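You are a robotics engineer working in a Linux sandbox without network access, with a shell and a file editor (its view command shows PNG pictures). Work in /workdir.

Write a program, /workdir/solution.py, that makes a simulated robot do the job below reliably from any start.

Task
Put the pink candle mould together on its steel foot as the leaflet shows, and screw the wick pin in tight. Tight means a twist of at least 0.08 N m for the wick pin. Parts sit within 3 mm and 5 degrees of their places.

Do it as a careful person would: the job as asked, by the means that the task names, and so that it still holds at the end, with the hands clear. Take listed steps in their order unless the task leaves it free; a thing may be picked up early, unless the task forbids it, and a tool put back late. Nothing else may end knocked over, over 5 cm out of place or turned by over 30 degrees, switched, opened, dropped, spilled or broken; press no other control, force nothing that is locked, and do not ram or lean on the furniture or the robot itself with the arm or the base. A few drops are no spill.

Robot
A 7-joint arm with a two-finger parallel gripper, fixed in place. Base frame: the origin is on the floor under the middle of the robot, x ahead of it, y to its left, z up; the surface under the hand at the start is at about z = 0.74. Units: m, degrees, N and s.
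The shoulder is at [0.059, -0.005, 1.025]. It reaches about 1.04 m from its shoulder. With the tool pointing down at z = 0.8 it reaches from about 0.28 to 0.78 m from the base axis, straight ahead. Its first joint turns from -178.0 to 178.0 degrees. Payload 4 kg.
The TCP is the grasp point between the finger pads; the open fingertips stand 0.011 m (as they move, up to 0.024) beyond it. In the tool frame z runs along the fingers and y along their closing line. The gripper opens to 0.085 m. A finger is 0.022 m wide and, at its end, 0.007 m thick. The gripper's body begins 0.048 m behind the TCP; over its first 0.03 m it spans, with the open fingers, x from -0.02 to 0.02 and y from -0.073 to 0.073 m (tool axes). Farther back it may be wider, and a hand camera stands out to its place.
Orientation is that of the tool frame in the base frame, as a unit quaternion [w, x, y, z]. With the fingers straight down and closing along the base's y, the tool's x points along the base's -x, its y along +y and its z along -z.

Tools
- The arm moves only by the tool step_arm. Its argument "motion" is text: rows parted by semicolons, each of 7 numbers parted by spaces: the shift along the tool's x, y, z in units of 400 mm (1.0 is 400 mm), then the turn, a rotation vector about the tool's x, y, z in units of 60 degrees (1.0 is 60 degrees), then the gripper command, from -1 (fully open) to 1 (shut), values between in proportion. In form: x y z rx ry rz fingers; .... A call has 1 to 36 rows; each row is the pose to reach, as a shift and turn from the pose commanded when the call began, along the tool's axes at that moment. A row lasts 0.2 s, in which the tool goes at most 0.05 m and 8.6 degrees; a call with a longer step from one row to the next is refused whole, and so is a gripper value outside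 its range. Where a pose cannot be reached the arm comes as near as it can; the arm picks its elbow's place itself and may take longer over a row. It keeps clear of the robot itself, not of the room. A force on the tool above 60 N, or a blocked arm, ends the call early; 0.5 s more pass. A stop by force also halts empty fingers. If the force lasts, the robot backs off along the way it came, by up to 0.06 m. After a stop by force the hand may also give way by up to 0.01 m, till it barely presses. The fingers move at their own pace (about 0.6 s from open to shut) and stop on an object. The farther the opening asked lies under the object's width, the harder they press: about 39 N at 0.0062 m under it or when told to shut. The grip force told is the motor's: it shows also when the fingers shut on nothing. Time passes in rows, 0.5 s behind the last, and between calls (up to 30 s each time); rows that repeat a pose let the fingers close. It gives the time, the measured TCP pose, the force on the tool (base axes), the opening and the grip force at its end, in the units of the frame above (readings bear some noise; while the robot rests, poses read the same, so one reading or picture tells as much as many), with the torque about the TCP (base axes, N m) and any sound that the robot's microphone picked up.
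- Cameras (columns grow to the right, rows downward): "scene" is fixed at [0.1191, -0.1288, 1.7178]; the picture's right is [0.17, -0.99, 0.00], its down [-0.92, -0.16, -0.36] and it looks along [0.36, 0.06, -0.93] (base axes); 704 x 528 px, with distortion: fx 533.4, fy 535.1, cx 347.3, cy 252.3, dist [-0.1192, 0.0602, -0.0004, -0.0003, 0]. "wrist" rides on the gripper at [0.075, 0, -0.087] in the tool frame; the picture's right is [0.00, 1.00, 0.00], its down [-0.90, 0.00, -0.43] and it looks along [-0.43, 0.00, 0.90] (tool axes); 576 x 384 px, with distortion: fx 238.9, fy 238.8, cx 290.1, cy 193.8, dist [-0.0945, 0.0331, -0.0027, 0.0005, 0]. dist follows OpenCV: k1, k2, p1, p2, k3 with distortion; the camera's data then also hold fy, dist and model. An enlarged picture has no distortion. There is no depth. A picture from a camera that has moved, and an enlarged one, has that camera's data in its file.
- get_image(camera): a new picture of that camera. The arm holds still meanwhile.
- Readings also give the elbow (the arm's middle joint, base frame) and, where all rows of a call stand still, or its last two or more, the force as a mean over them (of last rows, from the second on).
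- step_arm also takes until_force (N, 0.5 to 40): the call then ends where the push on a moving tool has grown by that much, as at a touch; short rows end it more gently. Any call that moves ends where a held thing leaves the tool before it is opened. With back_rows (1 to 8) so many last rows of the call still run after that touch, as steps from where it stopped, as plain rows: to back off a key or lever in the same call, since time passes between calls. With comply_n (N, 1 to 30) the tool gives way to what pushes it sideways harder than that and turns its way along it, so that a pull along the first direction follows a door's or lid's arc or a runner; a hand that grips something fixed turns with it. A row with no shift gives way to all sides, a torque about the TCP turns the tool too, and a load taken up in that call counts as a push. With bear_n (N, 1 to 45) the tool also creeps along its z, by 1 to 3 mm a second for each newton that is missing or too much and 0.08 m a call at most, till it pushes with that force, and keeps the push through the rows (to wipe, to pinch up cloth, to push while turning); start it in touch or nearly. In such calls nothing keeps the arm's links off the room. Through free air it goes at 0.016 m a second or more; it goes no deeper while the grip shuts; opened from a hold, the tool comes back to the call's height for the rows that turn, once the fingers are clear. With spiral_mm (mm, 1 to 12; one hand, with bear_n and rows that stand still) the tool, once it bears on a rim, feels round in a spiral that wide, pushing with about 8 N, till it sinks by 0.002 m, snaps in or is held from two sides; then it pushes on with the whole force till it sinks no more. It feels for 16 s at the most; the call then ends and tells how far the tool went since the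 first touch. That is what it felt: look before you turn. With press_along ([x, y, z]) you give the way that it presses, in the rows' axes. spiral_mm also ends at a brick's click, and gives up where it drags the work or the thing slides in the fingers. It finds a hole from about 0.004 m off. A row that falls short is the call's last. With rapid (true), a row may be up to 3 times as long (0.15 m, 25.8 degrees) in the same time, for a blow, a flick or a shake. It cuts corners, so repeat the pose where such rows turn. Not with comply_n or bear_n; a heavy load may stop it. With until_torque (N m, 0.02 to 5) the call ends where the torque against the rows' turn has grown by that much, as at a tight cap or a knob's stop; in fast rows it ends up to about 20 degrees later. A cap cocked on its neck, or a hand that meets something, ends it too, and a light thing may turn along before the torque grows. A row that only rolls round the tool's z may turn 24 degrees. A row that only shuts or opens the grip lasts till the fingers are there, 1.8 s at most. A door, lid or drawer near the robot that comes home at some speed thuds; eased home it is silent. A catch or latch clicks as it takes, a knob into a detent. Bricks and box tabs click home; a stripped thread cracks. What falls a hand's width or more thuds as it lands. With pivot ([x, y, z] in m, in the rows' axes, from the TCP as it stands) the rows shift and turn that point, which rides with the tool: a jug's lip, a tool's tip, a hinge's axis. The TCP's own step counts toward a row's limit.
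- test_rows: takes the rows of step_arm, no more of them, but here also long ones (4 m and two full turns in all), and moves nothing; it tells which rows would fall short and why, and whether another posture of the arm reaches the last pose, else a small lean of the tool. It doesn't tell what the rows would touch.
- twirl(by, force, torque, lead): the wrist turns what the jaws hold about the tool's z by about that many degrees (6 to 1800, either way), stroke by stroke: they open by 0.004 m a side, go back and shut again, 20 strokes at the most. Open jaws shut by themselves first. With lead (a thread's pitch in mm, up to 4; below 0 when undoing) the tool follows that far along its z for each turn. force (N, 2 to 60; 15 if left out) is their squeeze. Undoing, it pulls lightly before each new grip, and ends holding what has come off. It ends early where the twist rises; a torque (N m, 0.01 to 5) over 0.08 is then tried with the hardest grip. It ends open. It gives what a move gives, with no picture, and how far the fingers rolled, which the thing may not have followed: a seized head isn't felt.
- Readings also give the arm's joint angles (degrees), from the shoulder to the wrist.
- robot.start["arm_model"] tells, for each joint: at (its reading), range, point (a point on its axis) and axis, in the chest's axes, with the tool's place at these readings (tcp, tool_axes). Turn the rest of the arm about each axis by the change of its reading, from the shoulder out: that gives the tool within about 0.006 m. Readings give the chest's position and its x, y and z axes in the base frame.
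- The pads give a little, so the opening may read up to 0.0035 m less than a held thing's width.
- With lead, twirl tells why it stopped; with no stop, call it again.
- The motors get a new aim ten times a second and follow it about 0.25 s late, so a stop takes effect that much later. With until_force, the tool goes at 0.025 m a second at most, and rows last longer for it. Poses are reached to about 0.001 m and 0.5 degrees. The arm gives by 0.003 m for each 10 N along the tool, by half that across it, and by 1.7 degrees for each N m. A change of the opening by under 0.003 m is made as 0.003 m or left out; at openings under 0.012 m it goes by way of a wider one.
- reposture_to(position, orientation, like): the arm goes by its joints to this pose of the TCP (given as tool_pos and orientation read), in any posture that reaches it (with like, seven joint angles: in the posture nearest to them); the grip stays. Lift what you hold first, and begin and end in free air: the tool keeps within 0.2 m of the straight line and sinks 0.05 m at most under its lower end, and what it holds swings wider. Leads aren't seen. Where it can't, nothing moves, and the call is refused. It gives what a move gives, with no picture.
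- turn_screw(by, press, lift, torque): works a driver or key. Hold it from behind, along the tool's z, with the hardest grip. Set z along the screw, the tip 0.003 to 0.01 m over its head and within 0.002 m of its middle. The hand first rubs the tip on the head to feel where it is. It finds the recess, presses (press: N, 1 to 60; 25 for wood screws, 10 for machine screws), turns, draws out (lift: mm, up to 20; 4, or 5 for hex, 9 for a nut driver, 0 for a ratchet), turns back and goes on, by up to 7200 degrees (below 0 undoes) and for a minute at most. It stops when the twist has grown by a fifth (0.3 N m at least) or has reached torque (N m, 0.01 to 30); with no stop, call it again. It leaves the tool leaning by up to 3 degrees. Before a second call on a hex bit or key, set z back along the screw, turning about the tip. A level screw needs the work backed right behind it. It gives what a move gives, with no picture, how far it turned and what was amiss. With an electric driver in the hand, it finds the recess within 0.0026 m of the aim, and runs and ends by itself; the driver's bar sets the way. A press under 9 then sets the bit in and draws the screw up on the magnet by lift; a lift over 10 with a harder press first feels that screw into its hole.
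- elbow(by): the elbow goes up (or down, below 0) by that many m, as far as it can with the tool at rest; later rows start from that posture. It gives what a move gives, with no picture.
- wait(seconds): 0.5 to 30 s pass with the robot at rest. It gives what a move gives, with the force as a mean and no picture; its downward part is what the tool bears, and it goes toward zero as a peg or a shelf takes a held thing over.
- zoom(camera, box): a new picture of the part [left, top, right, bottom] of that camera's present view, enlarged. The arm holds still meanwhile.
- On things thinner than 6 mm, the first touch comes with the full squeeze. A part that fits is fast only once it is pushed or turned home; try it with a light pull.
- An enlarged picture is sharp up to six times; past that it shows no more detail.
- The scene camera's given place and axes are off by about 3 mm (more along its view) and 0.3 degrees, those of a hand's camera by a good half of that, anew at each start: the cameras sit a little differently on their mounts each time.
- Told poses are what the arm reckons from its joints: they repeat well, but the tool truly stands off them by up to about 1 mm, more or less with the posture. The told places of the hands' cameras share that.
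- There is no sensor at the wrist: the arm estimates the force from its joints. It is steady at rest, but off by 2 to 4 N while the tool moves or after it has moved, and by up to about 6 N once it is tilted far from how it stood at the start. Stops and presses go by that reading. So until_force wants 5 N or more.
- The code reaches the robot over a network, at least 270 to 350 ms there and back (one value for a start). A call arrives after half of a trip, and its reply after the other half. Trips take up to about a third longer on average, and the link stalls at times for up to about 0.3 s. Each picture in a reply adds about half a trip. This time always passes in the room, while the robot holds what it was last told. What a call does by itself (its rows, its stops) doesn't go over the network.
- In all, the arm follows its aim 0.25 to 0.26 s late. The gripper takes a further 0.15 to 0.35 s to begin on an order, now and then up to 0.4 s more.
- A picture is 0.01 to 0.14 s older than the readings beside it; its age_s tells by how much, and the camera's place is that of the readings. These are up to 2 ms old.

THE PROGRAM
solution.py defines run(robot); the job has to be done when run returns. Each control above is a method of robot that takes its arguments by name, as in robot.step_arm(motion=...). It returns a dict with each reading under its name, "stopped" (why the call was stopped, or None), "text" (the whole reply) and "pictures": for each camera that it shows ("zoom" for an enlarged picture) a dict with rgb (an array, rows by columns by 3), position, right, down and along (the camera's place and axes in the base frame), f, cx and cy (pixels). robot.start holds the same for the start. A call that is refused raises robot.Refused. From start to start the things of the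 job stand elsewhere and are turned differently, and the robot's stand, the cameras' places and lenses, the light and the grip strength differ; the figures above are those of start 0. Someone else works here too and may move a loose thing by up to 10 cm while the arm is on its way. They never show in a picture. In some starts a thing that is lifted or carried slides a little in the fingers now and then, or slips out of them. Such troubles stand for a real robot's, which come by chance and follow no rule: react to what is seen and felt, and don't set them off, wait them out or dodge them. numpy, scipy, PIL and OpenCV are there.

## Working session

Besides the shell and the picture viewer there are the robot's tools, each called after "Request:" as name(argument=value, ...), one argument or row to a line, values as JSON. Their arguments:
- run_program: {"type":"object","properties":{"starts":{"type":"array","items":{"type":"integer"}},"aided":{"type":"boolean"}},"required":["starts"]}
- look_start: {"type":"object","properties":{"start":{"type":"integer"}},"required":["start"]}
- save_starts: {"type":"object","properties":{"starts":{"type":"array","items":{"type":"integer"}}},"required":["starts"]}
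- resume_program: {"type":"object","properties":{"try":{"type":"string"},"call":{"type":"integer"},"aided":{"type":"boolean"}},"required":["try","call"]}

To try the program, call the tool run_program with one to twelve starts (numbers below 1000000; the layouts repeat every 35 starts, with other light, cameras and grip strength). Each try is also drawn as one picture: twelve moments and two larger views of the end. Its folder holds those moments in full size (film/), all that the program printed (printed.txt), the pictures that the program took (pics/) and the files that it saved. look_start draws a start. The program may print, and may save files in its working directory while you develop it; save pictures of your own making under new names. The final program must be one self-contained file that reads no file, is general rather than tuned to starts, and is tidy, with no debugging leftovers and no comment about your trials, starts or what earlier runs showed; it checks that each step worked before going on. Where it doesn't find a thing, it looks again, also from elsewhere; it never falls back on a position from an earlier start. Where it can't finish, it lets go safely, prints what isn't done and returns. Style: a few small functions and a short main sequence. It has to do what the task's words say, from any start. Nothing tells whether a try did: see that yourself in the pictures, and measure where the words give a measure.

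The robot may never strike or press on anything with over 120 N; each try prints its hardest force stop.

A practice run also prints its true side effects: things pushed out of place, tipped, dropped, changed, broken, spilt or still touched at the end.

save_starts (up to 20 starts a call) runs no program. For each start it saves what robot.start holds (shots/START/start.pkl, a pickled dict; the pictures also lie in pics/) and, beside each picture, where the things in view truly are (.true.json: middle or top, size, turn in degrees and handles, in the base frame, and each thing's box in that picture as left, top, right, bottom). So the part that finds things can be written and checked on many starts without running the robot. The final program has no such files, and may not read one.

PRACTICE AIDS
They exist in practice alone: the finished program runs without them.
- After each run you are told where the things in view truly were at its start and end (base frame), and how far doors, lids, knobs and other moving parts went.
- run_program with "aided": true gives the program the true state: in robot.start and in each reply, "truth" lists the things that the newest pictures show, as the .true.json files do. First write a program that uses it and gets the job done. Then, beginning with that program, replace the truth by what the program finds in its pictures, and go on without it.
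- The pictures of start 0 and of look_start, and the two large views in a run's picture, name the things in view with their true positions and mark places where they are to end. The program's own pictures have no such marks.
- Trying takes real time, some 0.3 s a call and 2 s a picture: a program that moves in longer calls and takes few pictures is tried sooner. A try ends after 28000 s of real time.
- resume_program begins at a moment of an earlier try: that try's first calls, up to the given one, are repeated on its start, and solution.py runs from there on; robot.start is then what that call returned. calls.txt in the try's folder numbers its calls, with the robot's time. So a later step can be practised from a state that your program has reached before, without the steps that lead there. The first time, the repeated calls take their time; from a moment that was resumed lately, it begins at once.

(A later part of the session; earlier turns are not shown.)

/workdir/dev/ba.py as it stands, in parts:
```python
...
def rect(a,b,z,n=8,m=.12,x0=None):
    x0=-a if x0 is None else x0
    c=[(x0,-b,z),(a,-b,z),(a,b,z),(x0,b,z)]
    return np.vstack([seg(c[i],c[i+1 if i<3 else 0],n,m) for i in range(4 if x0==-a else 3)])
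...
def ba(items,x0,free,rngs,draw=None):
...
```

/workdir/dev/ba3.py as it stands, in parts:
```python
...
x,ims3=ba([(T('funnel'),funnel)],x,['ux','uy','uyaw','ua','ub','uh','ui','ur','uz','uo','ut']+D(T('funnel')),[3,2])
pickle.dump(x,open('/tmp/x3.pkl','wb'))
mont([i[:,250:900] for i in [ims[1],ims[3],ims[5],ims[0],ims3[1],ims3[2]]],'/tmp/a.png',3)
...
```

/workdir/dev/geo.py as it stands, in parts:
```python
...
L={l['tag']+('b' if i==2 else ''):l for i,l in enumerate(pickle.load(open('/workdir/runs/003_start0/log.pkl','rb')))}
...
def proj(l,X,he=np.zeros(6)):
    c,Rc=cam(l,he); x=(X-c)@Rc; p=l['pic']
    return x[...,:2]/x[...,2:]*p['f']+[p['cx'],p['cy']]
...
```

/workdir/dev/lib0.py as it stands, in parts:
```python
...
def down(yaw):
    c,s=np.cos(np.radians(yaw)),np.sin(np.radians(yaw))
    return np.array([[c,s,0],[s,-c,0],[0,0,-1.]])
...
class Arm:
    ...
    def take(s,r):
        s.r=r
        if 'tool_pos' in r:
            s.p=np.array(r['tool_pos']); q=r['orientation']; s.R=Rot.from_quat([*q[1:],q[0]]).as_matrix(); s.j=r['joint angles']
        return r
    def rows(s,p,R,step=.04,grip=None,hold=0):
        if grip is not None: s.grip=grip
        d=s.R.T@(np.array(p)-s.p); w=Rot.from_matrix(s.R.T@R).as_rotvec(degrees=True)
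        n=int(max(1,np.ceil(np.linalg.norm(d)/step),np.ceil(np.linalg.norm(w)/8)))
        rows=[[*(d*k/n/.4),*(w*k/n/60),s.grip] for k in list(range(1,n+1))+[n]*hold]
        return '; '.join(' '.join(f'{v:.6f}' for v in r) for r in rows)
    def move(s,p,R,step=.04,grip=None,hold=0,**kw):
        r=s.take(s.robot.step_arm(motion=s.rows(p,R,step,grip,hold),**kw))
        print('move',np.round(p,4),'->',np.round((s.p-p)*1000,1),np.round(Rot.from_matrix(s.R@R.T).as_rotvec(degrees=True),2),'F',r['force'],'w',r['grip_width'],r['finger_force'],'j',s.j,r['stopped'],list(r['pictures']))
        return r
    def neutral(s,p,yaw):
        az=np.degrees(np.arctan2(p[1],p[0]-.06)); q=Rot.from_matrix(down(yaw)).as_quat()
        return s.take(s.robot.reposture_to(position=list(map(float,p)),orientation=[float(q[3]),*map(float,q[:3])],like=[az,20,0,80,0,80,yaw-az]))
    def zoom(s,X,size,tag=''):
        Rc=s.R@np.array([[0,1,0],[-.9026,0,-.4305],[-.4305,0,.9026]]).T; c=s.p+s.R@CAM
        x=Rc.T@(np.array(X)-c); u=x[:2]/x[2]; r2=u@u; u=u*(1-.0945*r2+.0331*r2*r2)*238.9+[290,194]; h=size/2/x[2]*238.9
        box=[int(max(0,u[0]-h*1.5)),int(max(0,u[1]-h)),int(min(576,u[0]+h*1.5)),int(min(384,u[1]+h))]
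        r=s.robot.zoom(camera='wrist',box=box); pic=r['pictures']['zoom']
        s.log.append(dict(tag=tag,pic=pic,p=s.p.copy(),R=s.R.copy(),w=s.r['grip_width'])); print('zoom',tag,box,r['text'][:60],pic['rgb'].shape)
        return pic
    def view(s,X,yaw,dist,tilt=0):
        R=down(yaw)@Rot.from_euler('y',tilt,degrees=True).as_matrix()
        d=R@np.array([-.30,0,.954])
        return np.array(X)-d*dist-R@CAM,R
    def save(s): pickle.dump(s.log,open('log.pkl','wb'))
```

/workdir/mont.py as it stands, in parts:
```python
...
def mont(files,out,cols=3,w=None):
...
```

View /tmp/a.png

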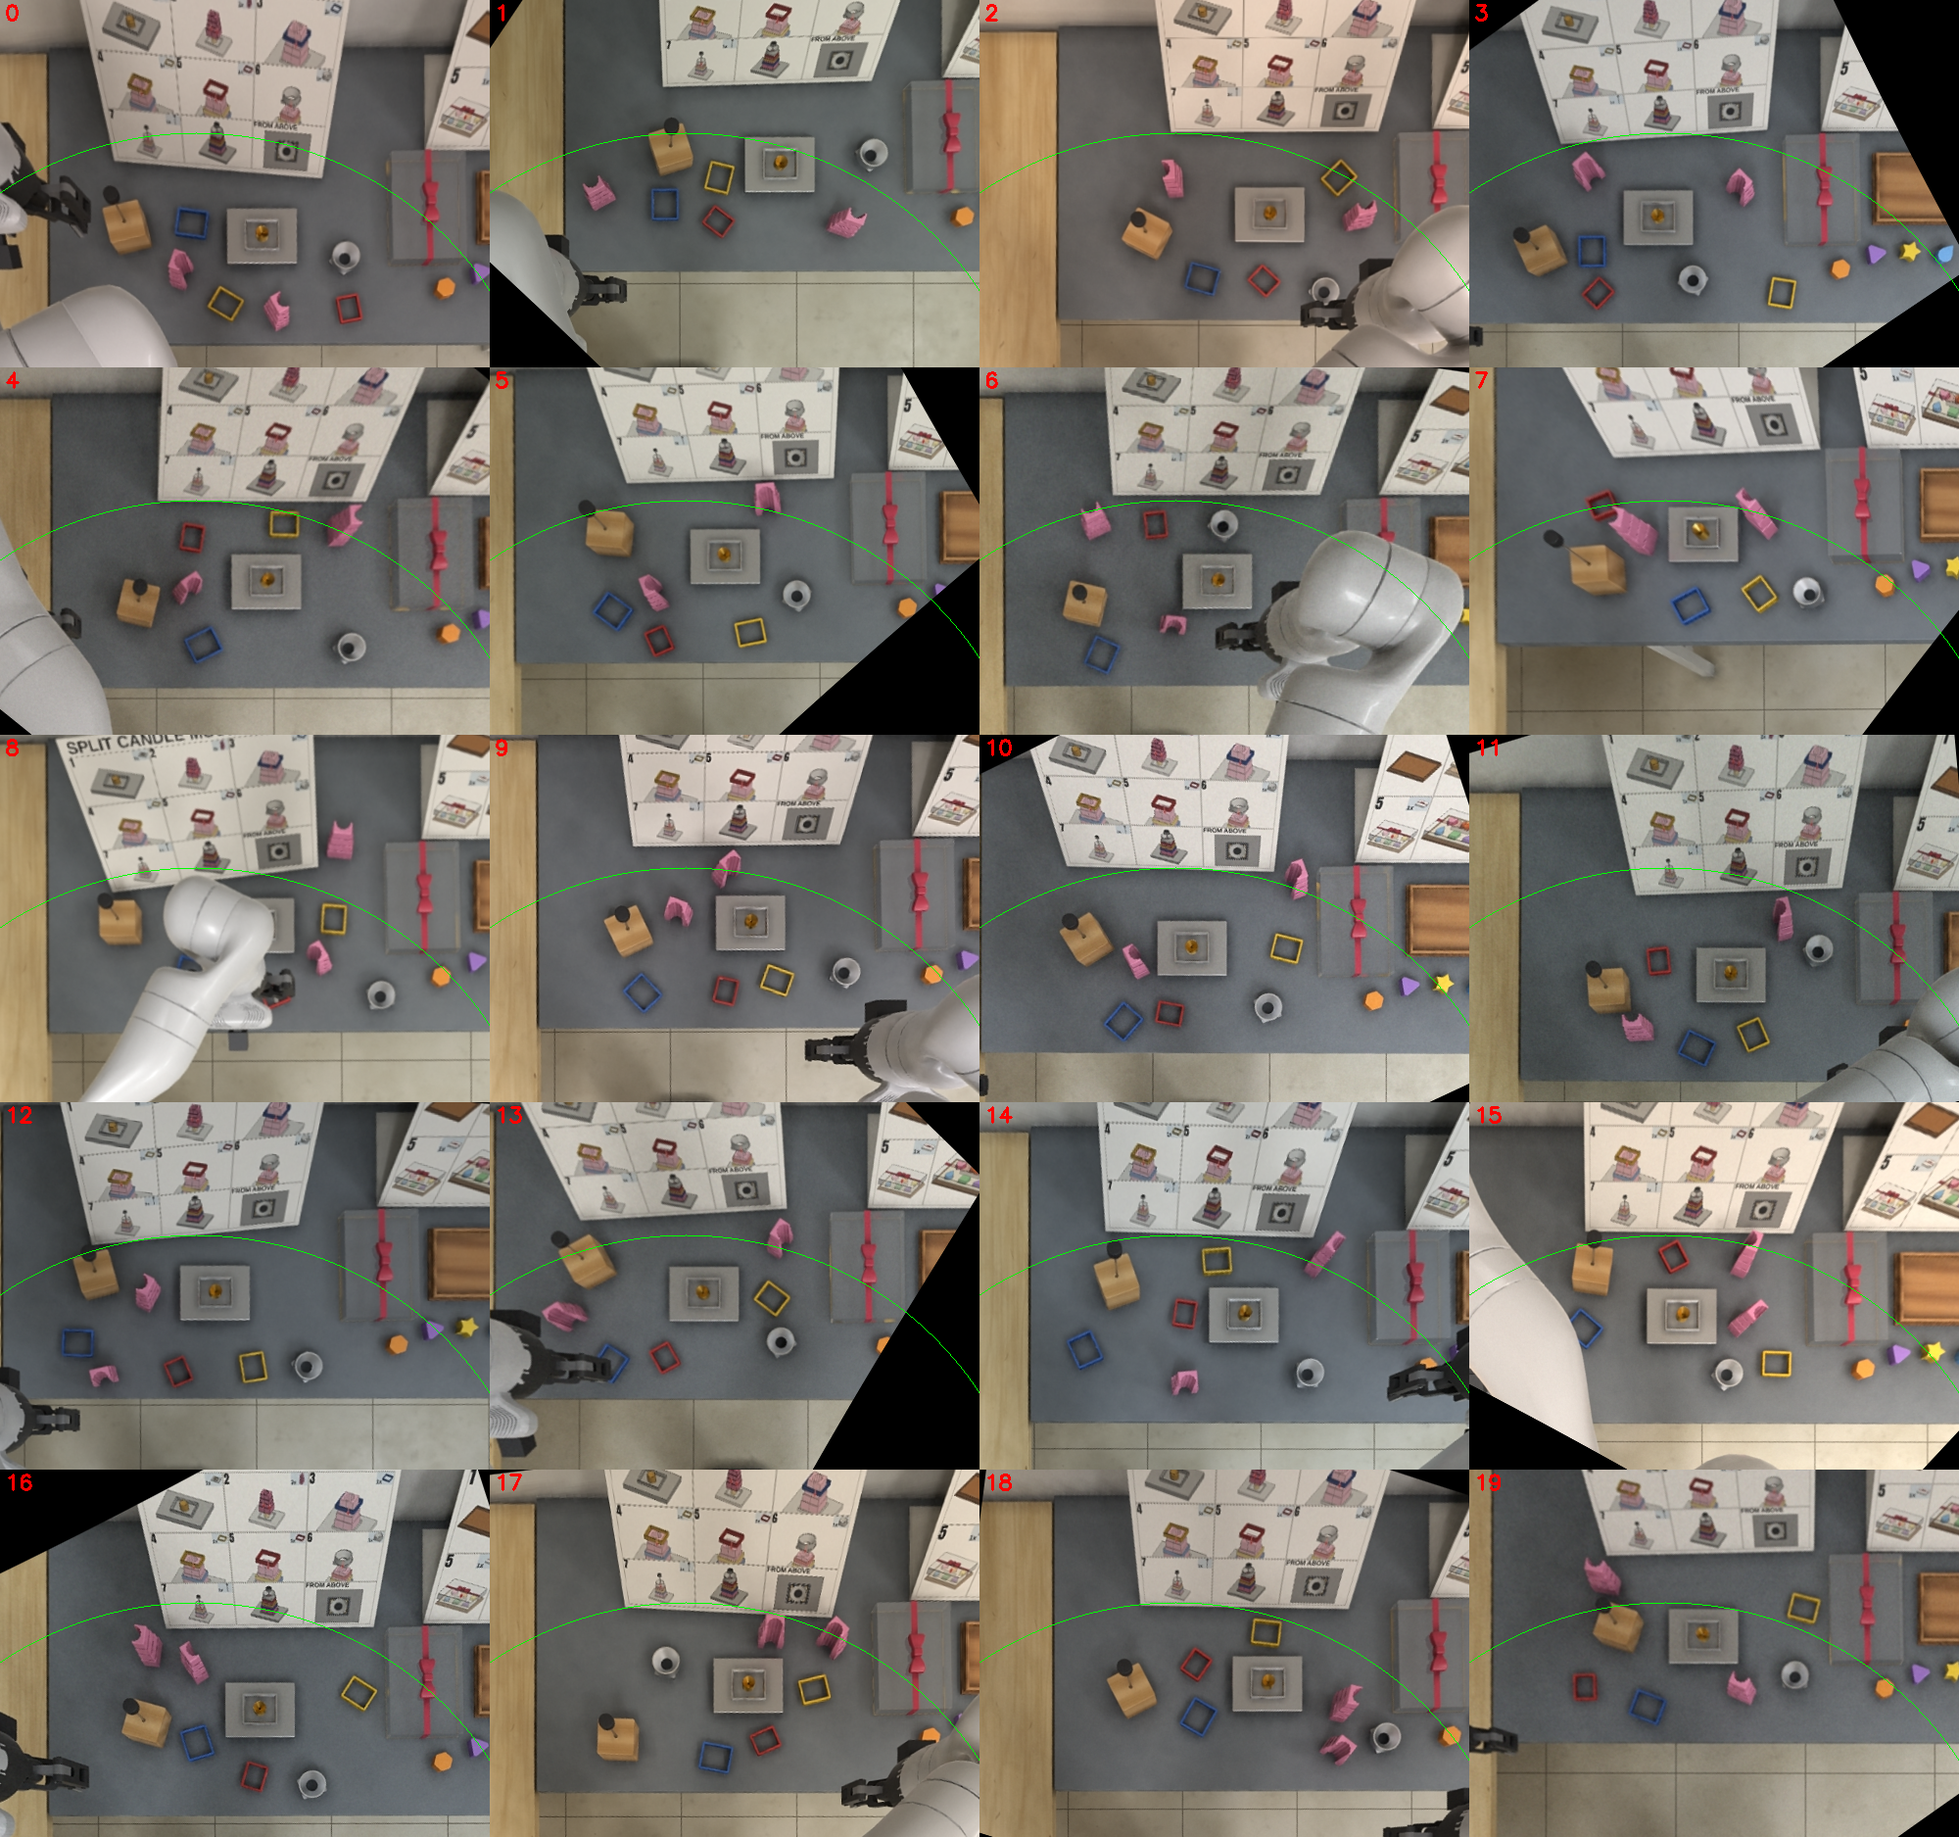

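```bash
cd /workdir; cat dev/lib0.py > solution.py; cat >> solution.py <<'E'
def run(robot):
    a=Arm(robot)
    a.neutral([.45,-.1,1.05],0)
    F=[.558,-.135,.755]
    p,R=a.view(F,0,.24); a.move(p,R); a.p,a.R=p,R
    rng=np.random.default_rng(0)
    for k in range(10):
        q=p+rng.uniform(-1,1,3)*[.002,.02][k>=5]
        r=robot.step_arm(motion=a.rows(q,R,step=.01,hold=k%2*2)); a.p=q
        a.zoom(F,.12,f'track{k}'); pic=a.log[-1]['pic']
        print('track',np.round((r['tool_pos']-q)*1000,1),np.round((pic['position']-q)*1000,1),pic['along'],pic['right'])
    a.take(r)
    a.move([.5,-.1,1.05],down(0))
    C=np.array([.119,-.129,1.718]); M=np.array([.5,-.12,1.05]); v=(C-M)/np.linalg.norm(C-M)
    z=np.array([0,-1.,0]); z-=v*(z@v); z/=np.linalg.norm(z)
    R=np.array([np.cross(v,z),v,z]).T
    if R[0,0]<0: R=np.array([-np.cross(v,z),-v,z]).T
    for k,(roll,g) in enumerate(((0,-1),(90,-.4),(-90,-.4))):
        if k==2: a.move(M+z*.07,R)
        a.move(M+z*.07,R@Rot.from_euler('z',roll,degrees=True).as_matrix(),grip=g)
        a.log.append(dict(tag=f'side{k}',pic=robot.zoom(camera='scene',box=[250,80,510,275])['pictures']['zoom'],p=a.p,R=a.R))
    a.save()
E
```

```text
(no output)
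```

Request:
run_program(
  starts=[0],
)

```text
start 0: the program ran to its end; ended at 44 s after 30 calls; force stops 0; side effects: none; picture: runs/005_start0/film.png
truly, at the start (base frame, m): pink mould half middle [0.4, -0.163, 0.786], turned 120.0 degrees; pink mould half middle [0.482, 0.026, 0.786], turned 70.0 degrees; blue mould band middle [0.587, 0.006, 0.746], turned 82.0 degrees; yellow mould band middle [0.425, -0.062, 0.746], turned 59.0 degrees; red mould band middle [0.415, -0.31, 0.746], turned 11.0 degrees; mould funnel middle [0.514, -0.301, 0.754], turned -43.0 degrees; wick pin middle [0.57, 0.128, 0.82], turned 14.0 degrees; pin stand middle [0.569, 0.129, 0.767], turned -76.0 degrees
truly, at the end (base frame, m): pink mould half middle [0.4, -0.163, 0.786], turned 120.0 degrees; pink mould half middle [0.482, 0.026, 0.786], turned 70.0 degrees; blue mould band middle [0.587, 0.006, 0.746], turned 82.0 degrees; yellow mould band middle [0.425, -0.062, 0.746], turned 59.0 degrees; red mould band middle [0.415, -0.31, 0.746], turned 11.0 degrees; mould funnel middle [0.514, -0.301, 0.754], turned -43.0 degrees; wick pin middle [0.57, 0.128, 0.82], turned 14.0 degrees; steel mould foot middle [0.558, -0.135, 0.757], turned -90.0 degrees; leaflet middle [0.793, -0.055, 0.873], turned -95.0 degrees; clear ribboned lid middle [0.61, -0.462, 0.767], turned 1.0 degrees; pin stand middle [0.569, 0.129, 0.767], turned -76.0 degrees; orange hexagon wax melt middle [0.453, -0.5, 0.751], turned -73.0 degrees
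 97, 381, 218] 3.10 times; it has an f, cx and cy of its own (384, 576, 3)
track [-0.1 -0.1  0.2] [75.5 -0.3 88.2] [-4.281e-01 -4.000e-04 -9.037e-01] [ 2.7e-03 -1.0e+00 -9.0e-04]
zoom track2 [200, 100, 381, 220] 3.11 times; it has an f, cx and cy of its own (384, 576, 3)
track [0.4 0.8 0.7] [75.7  0.7 88.8] [-4.281e-01 -7.000e-04 -9.037e-01] [ 2.9e-03 -1.0e+00 -6.0e-04]
zoom track3 [200, 102, 382, 223] 3.09 times; it has an f, cx and cy of its own (384, 576, 3)
track [0.1 0.3 0.3] [75.5  0.3 88.5] [-4.277e-01 -5.000e-04 -9.039e-01] [ 2.6e-03 -1.0e+00 -7.0e-04]
zoom track4 [198, 101, 378, 221] 3.12 times; it has an f, cx and cy of its own (384, 576, 3)
track [ 0.3 -0.   0.3] [75.4  0.5 88.6] [-4.277e-01 -7.000e-04 -9.039e-01] [ 2.6e-03 -1.0e+00 -4.0e-04]
zoom track5 [212, 85, 396, 208] 3.03 times; it has an f, cx and cy of its own (384, 576, 3)
track [-0.   0.4  0.3] [75.4  0.2 88.3] [-4.277e-01 -6.000e-04 -9.039e-01] [ 2.9e-03 -1.0e+00 -8.0e-04]
zoom track6 [187, 92, 385, 224] 2.83 times; it has an f, cx and cy of its own (384, 576, 3)
track [ 0.3 -0.2  0.1] [75.8 -0.  88.2] [-0.4278 -0.     -0.9039] [ 0.0025 -1.     -0.0011]
zoom track7 [205, 83, 387, 204] 3.07 times; it has an f, cx and cy of its own (384, 576, 3)
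track [0.5 0.6 0.7] [75.5  0.7 88.4] [-4.278e-01 -2.000e-04 -9.039e-01] [ 0.0025 -1.     -0.001 ]
zoom track8 [202, 103, 369, 214] 3.37 times; it has an f, cx and cy of its own (384, 576, 3)
track [ 0.1 -0.4 -0.1] [75.4 -0.4 88. ] [-4.281e-01 -4.000e-04 -9.037e-01] [ 2.3e-03 -1.0e+00 -7.0e-04]
zoom track9 [211, 119, 382, 233] 3.31 times; it has an f, cx and cy of its own (384, 576, 3)
track [0.1 0.1 0.3] [75.3 -0.  88.4] [-4.278e-01 -3.000e-04 -9.039e-01] [ 2.5e-03 -1.0e+00 -8.0e-04]
move [ 0.5  -0.1   1.05] -> [-0.6  0.6  0.6] [ 0.   -0.23 -0.34] F [-0.2, -0.5, 1.0] w 0.0852 0.0 j [-18.0, 19.9, -7.4, 81.4, 2.5, 78.6, 10.2] None []
move [ 0.5004 -0.19    1.0493] -> [ 1.1 -0.1 -0.4] [-0.04  0.21  0.15] F [-0.9, 0.7, 1.8] w 0.0852 0.1 j [23.4, 45.1, 12.4, 105.3, 73.3, 89.3, -88.1] None []
move [ 0.5004 -0.19    1.0493] -> [-0.7 -0.4 -0.6] [ 0.14 -0.21 -0.38] F [-1.2, 1.8, 1.3] w 0.06 0.1 j [31.8, 46.7, 25.5, 105.5, 68.3, 81.3, -175.3] None []
move [ 0.5004 -0.19    1.0493] -> [-0.   0.3  0.9] [-0.14  0.11  0.21] F [-2.4, 1.3, 1.9] w 0.06 0.0 j [26.0, 45.2, 16.3, 105.6, 72.0, 87.0, -87.4] None []
move [ 0.5004 -0.19    1.0493] -> [ 0.2  0.3 -0.8] [-0.03 -0.1  -0.19] F [-1.4, 1.6, 2.4] w 0.06 0.1 j [20.0, 45.0, 7.4, 104.9, 74.5, 92.5, 0.8] None []
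```

```bash
cd /workdir/dev; python3 - <<'E'
from ba import *
import ba as B
x=pickle.load(open('/tmp/x3.pkl','rb'))
for l in pickle.load(open('/workdir/runs/005_start0/log.pkl','rb')): L[l['tag']+'_']=l
def foot(x):
    return np.vstack([rect(70,55,15,14,.05),rect(31.5,27.5,24),rect(29.5,25.5,22)]),[],np.array([x['fx'],x['fy'],740+x['dz'],x['fyaw']])
x['dz']=0
import io,contextlib
for k in range(10):
    with contextlib.redirect_stdout(io.StringIO()): y,_=ba([([f'track{k}_'],foot)],x,['fx','fy','dz','fyaw'],[5,3,2])
    print(k,[round(y[q],2) for q in('fx','fy','dz','fyaw')])
ims=[]
for k,(ax,off) in enumerate(((0,0),(1,0),(1,0))):
    l=L[f'side{k}_']; zs,ws=np.meshgrid(np.arange(-230,40,.4),np.arange(-110,110,.4))
    P=np.zeros(zs.shape+(3,)); P[...,2]=zs; P[...,ax]=ws
    u=proj(l,P/1000@l['R'].T+l['p']).astype(np.float32)
    im=cv2.remap(l['pic']['rgb'][...,::-1],u[...,0],u[...,1],cv2.INTER_CUBIC); im=(255*(im/255)**.6).astype(np.uint8)
    for z in range(-220,40,20):
        X=int((z+230)/.4); cv2.line(im,(X,0),(X,600),(0,160,0),1); cv2.putText(im,str(z),(X+2,12),0,.4,(0,0,255))
    for w in range(-100,110,20):
        Y=int((w+110)/.4); cv2.line(im,(0,Y),(700,Y),(0,160,0),1); cv2.putText(im,str(w),(2,Y-2),0,.4,(0,0,255))
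    ims.append(im)
mont(ims,'/tmp/a.png',3)
E
```

```text
0 [np.float64(558.55), np.float64(-134.76), np.float64(-1.61), np.float64(-89.96)]
1 [np.float64(558.72), np.float64(-135.22), np.float64(-1.91), np.float64(-89.94)]
2 [np.float64(558.62), np.float64(-135.04), np.float64(-1.87), np.float64(-89.99)]
3 [np.float64(558.76), np.float64(-135.07), np.float64(-1.8), np.float64(-89.97)]
4 [np.float64(558.52), np.float64(-134.88), np.float64(-1.74), np.float64(-89.96)]
5 [np.float64(558.75), np.float64(-135.2), np.float64(-1.72), np.float64(-89.96)]
6 [np.float64(558.85), np.float64(-134.96), np.float64(-1.66), np.float64(-89.99)]
7 [np.float64(558.49), np.float64(-134.91), np.float64(-1.96), np.float64(-89.99)]
8 [np.float64(558.57), np.float64(-135.08), np.float64(-1.88), np.float64(-89.95)]
9 [np.float64(558.25), np.float64(-135.15), np.float64(-2.01), np.float64(-89.98)]
```

View /tmp/a.png

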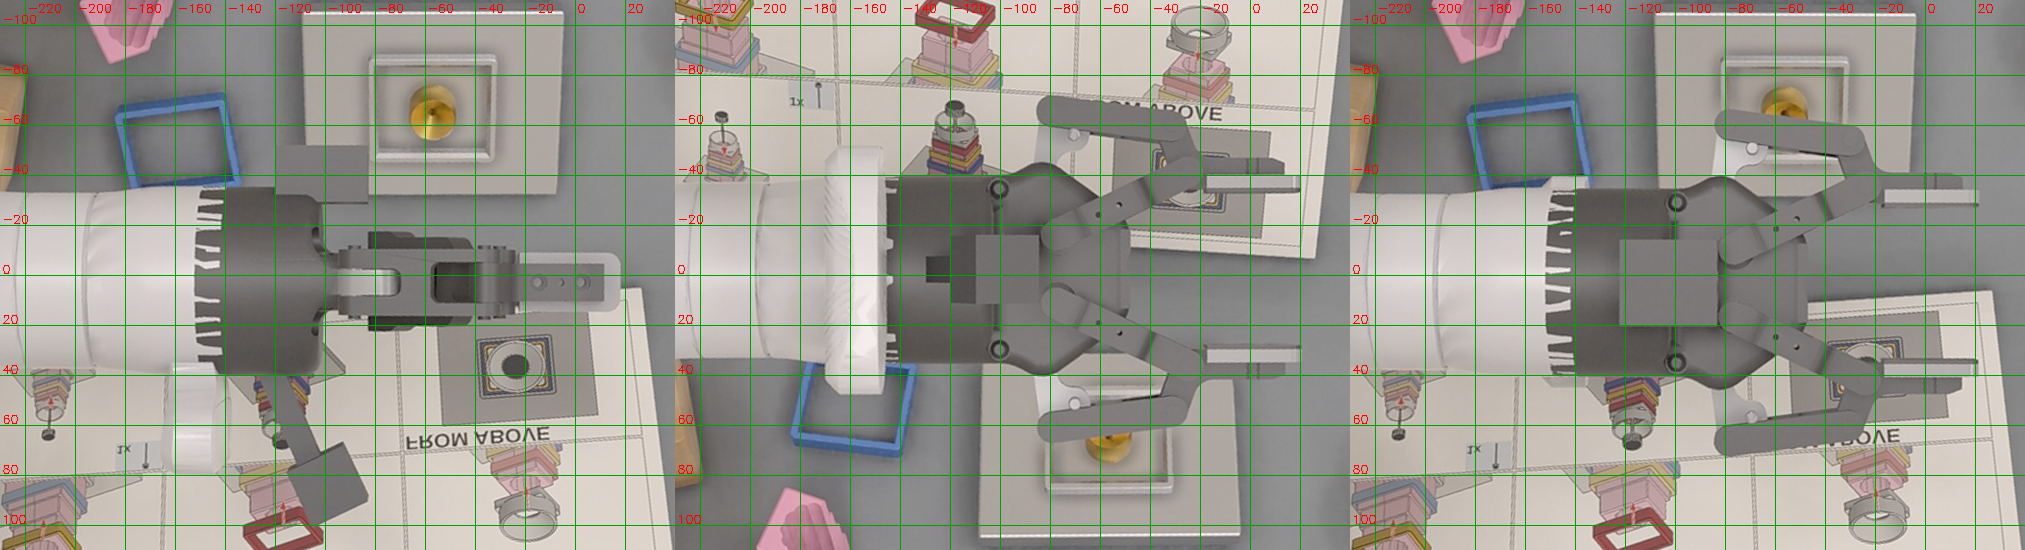

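```bash
cd /workdir; cat dev/lib0.py > solution.py; cat >> solution.py <<'E'
def run(robot):
    a=Arm(robot)
    R=down(0)@Rot.from_euler('y',25,degrees=True).as_matrix(); q=Rot.from_matrix(R).as_quat()
    a.take(robot.reposture_to(position=[.42,-.08,1.13],orientation=[float(q[3]),*map(float,q[:3])],like=[-12,0,0,100,0,55,12])); print(a.j,a.r['t'])
    r=robot.zoom(camera='wrist',box=[0,0,576,384]); a.log.append(dict(tag='over',pic=r['pictures']['zoom'],p=a.p,R=a.R))
    T=r['truth']+robot.get_image(camera='scene')['truth']+robot.start['truth']; seen=[]
    for t in T:
        if any(k in t['name'] for k in('mould','pin')) and t['name']!='pin stand' and (t['name'],t['centre']) not in seen:
            seen.append((t['name'],t['centre'])); a.zoom(t['centre'],.17 if 'foot' in t['name'] or 'pin' in t['name'] else .12,t['name']); a.log[-1]['truth']=t
    a.zoom(a.p+a.R@[0,0,-.005],.075,'pads')
    F=[c for n,c in seen if 'foot' in n]
    if F:
        for yaw in (0,90,0,-90):
            a.move(*a.view(F[0],yaw,.26))
            if yaw: a.zoom(F[0],.16,f'foot{yaw}')
        a.zoom(a.p+a.R@[0,0,-.005],.075,'pads2')
    a.save()
E
```

```text
(no output)
```

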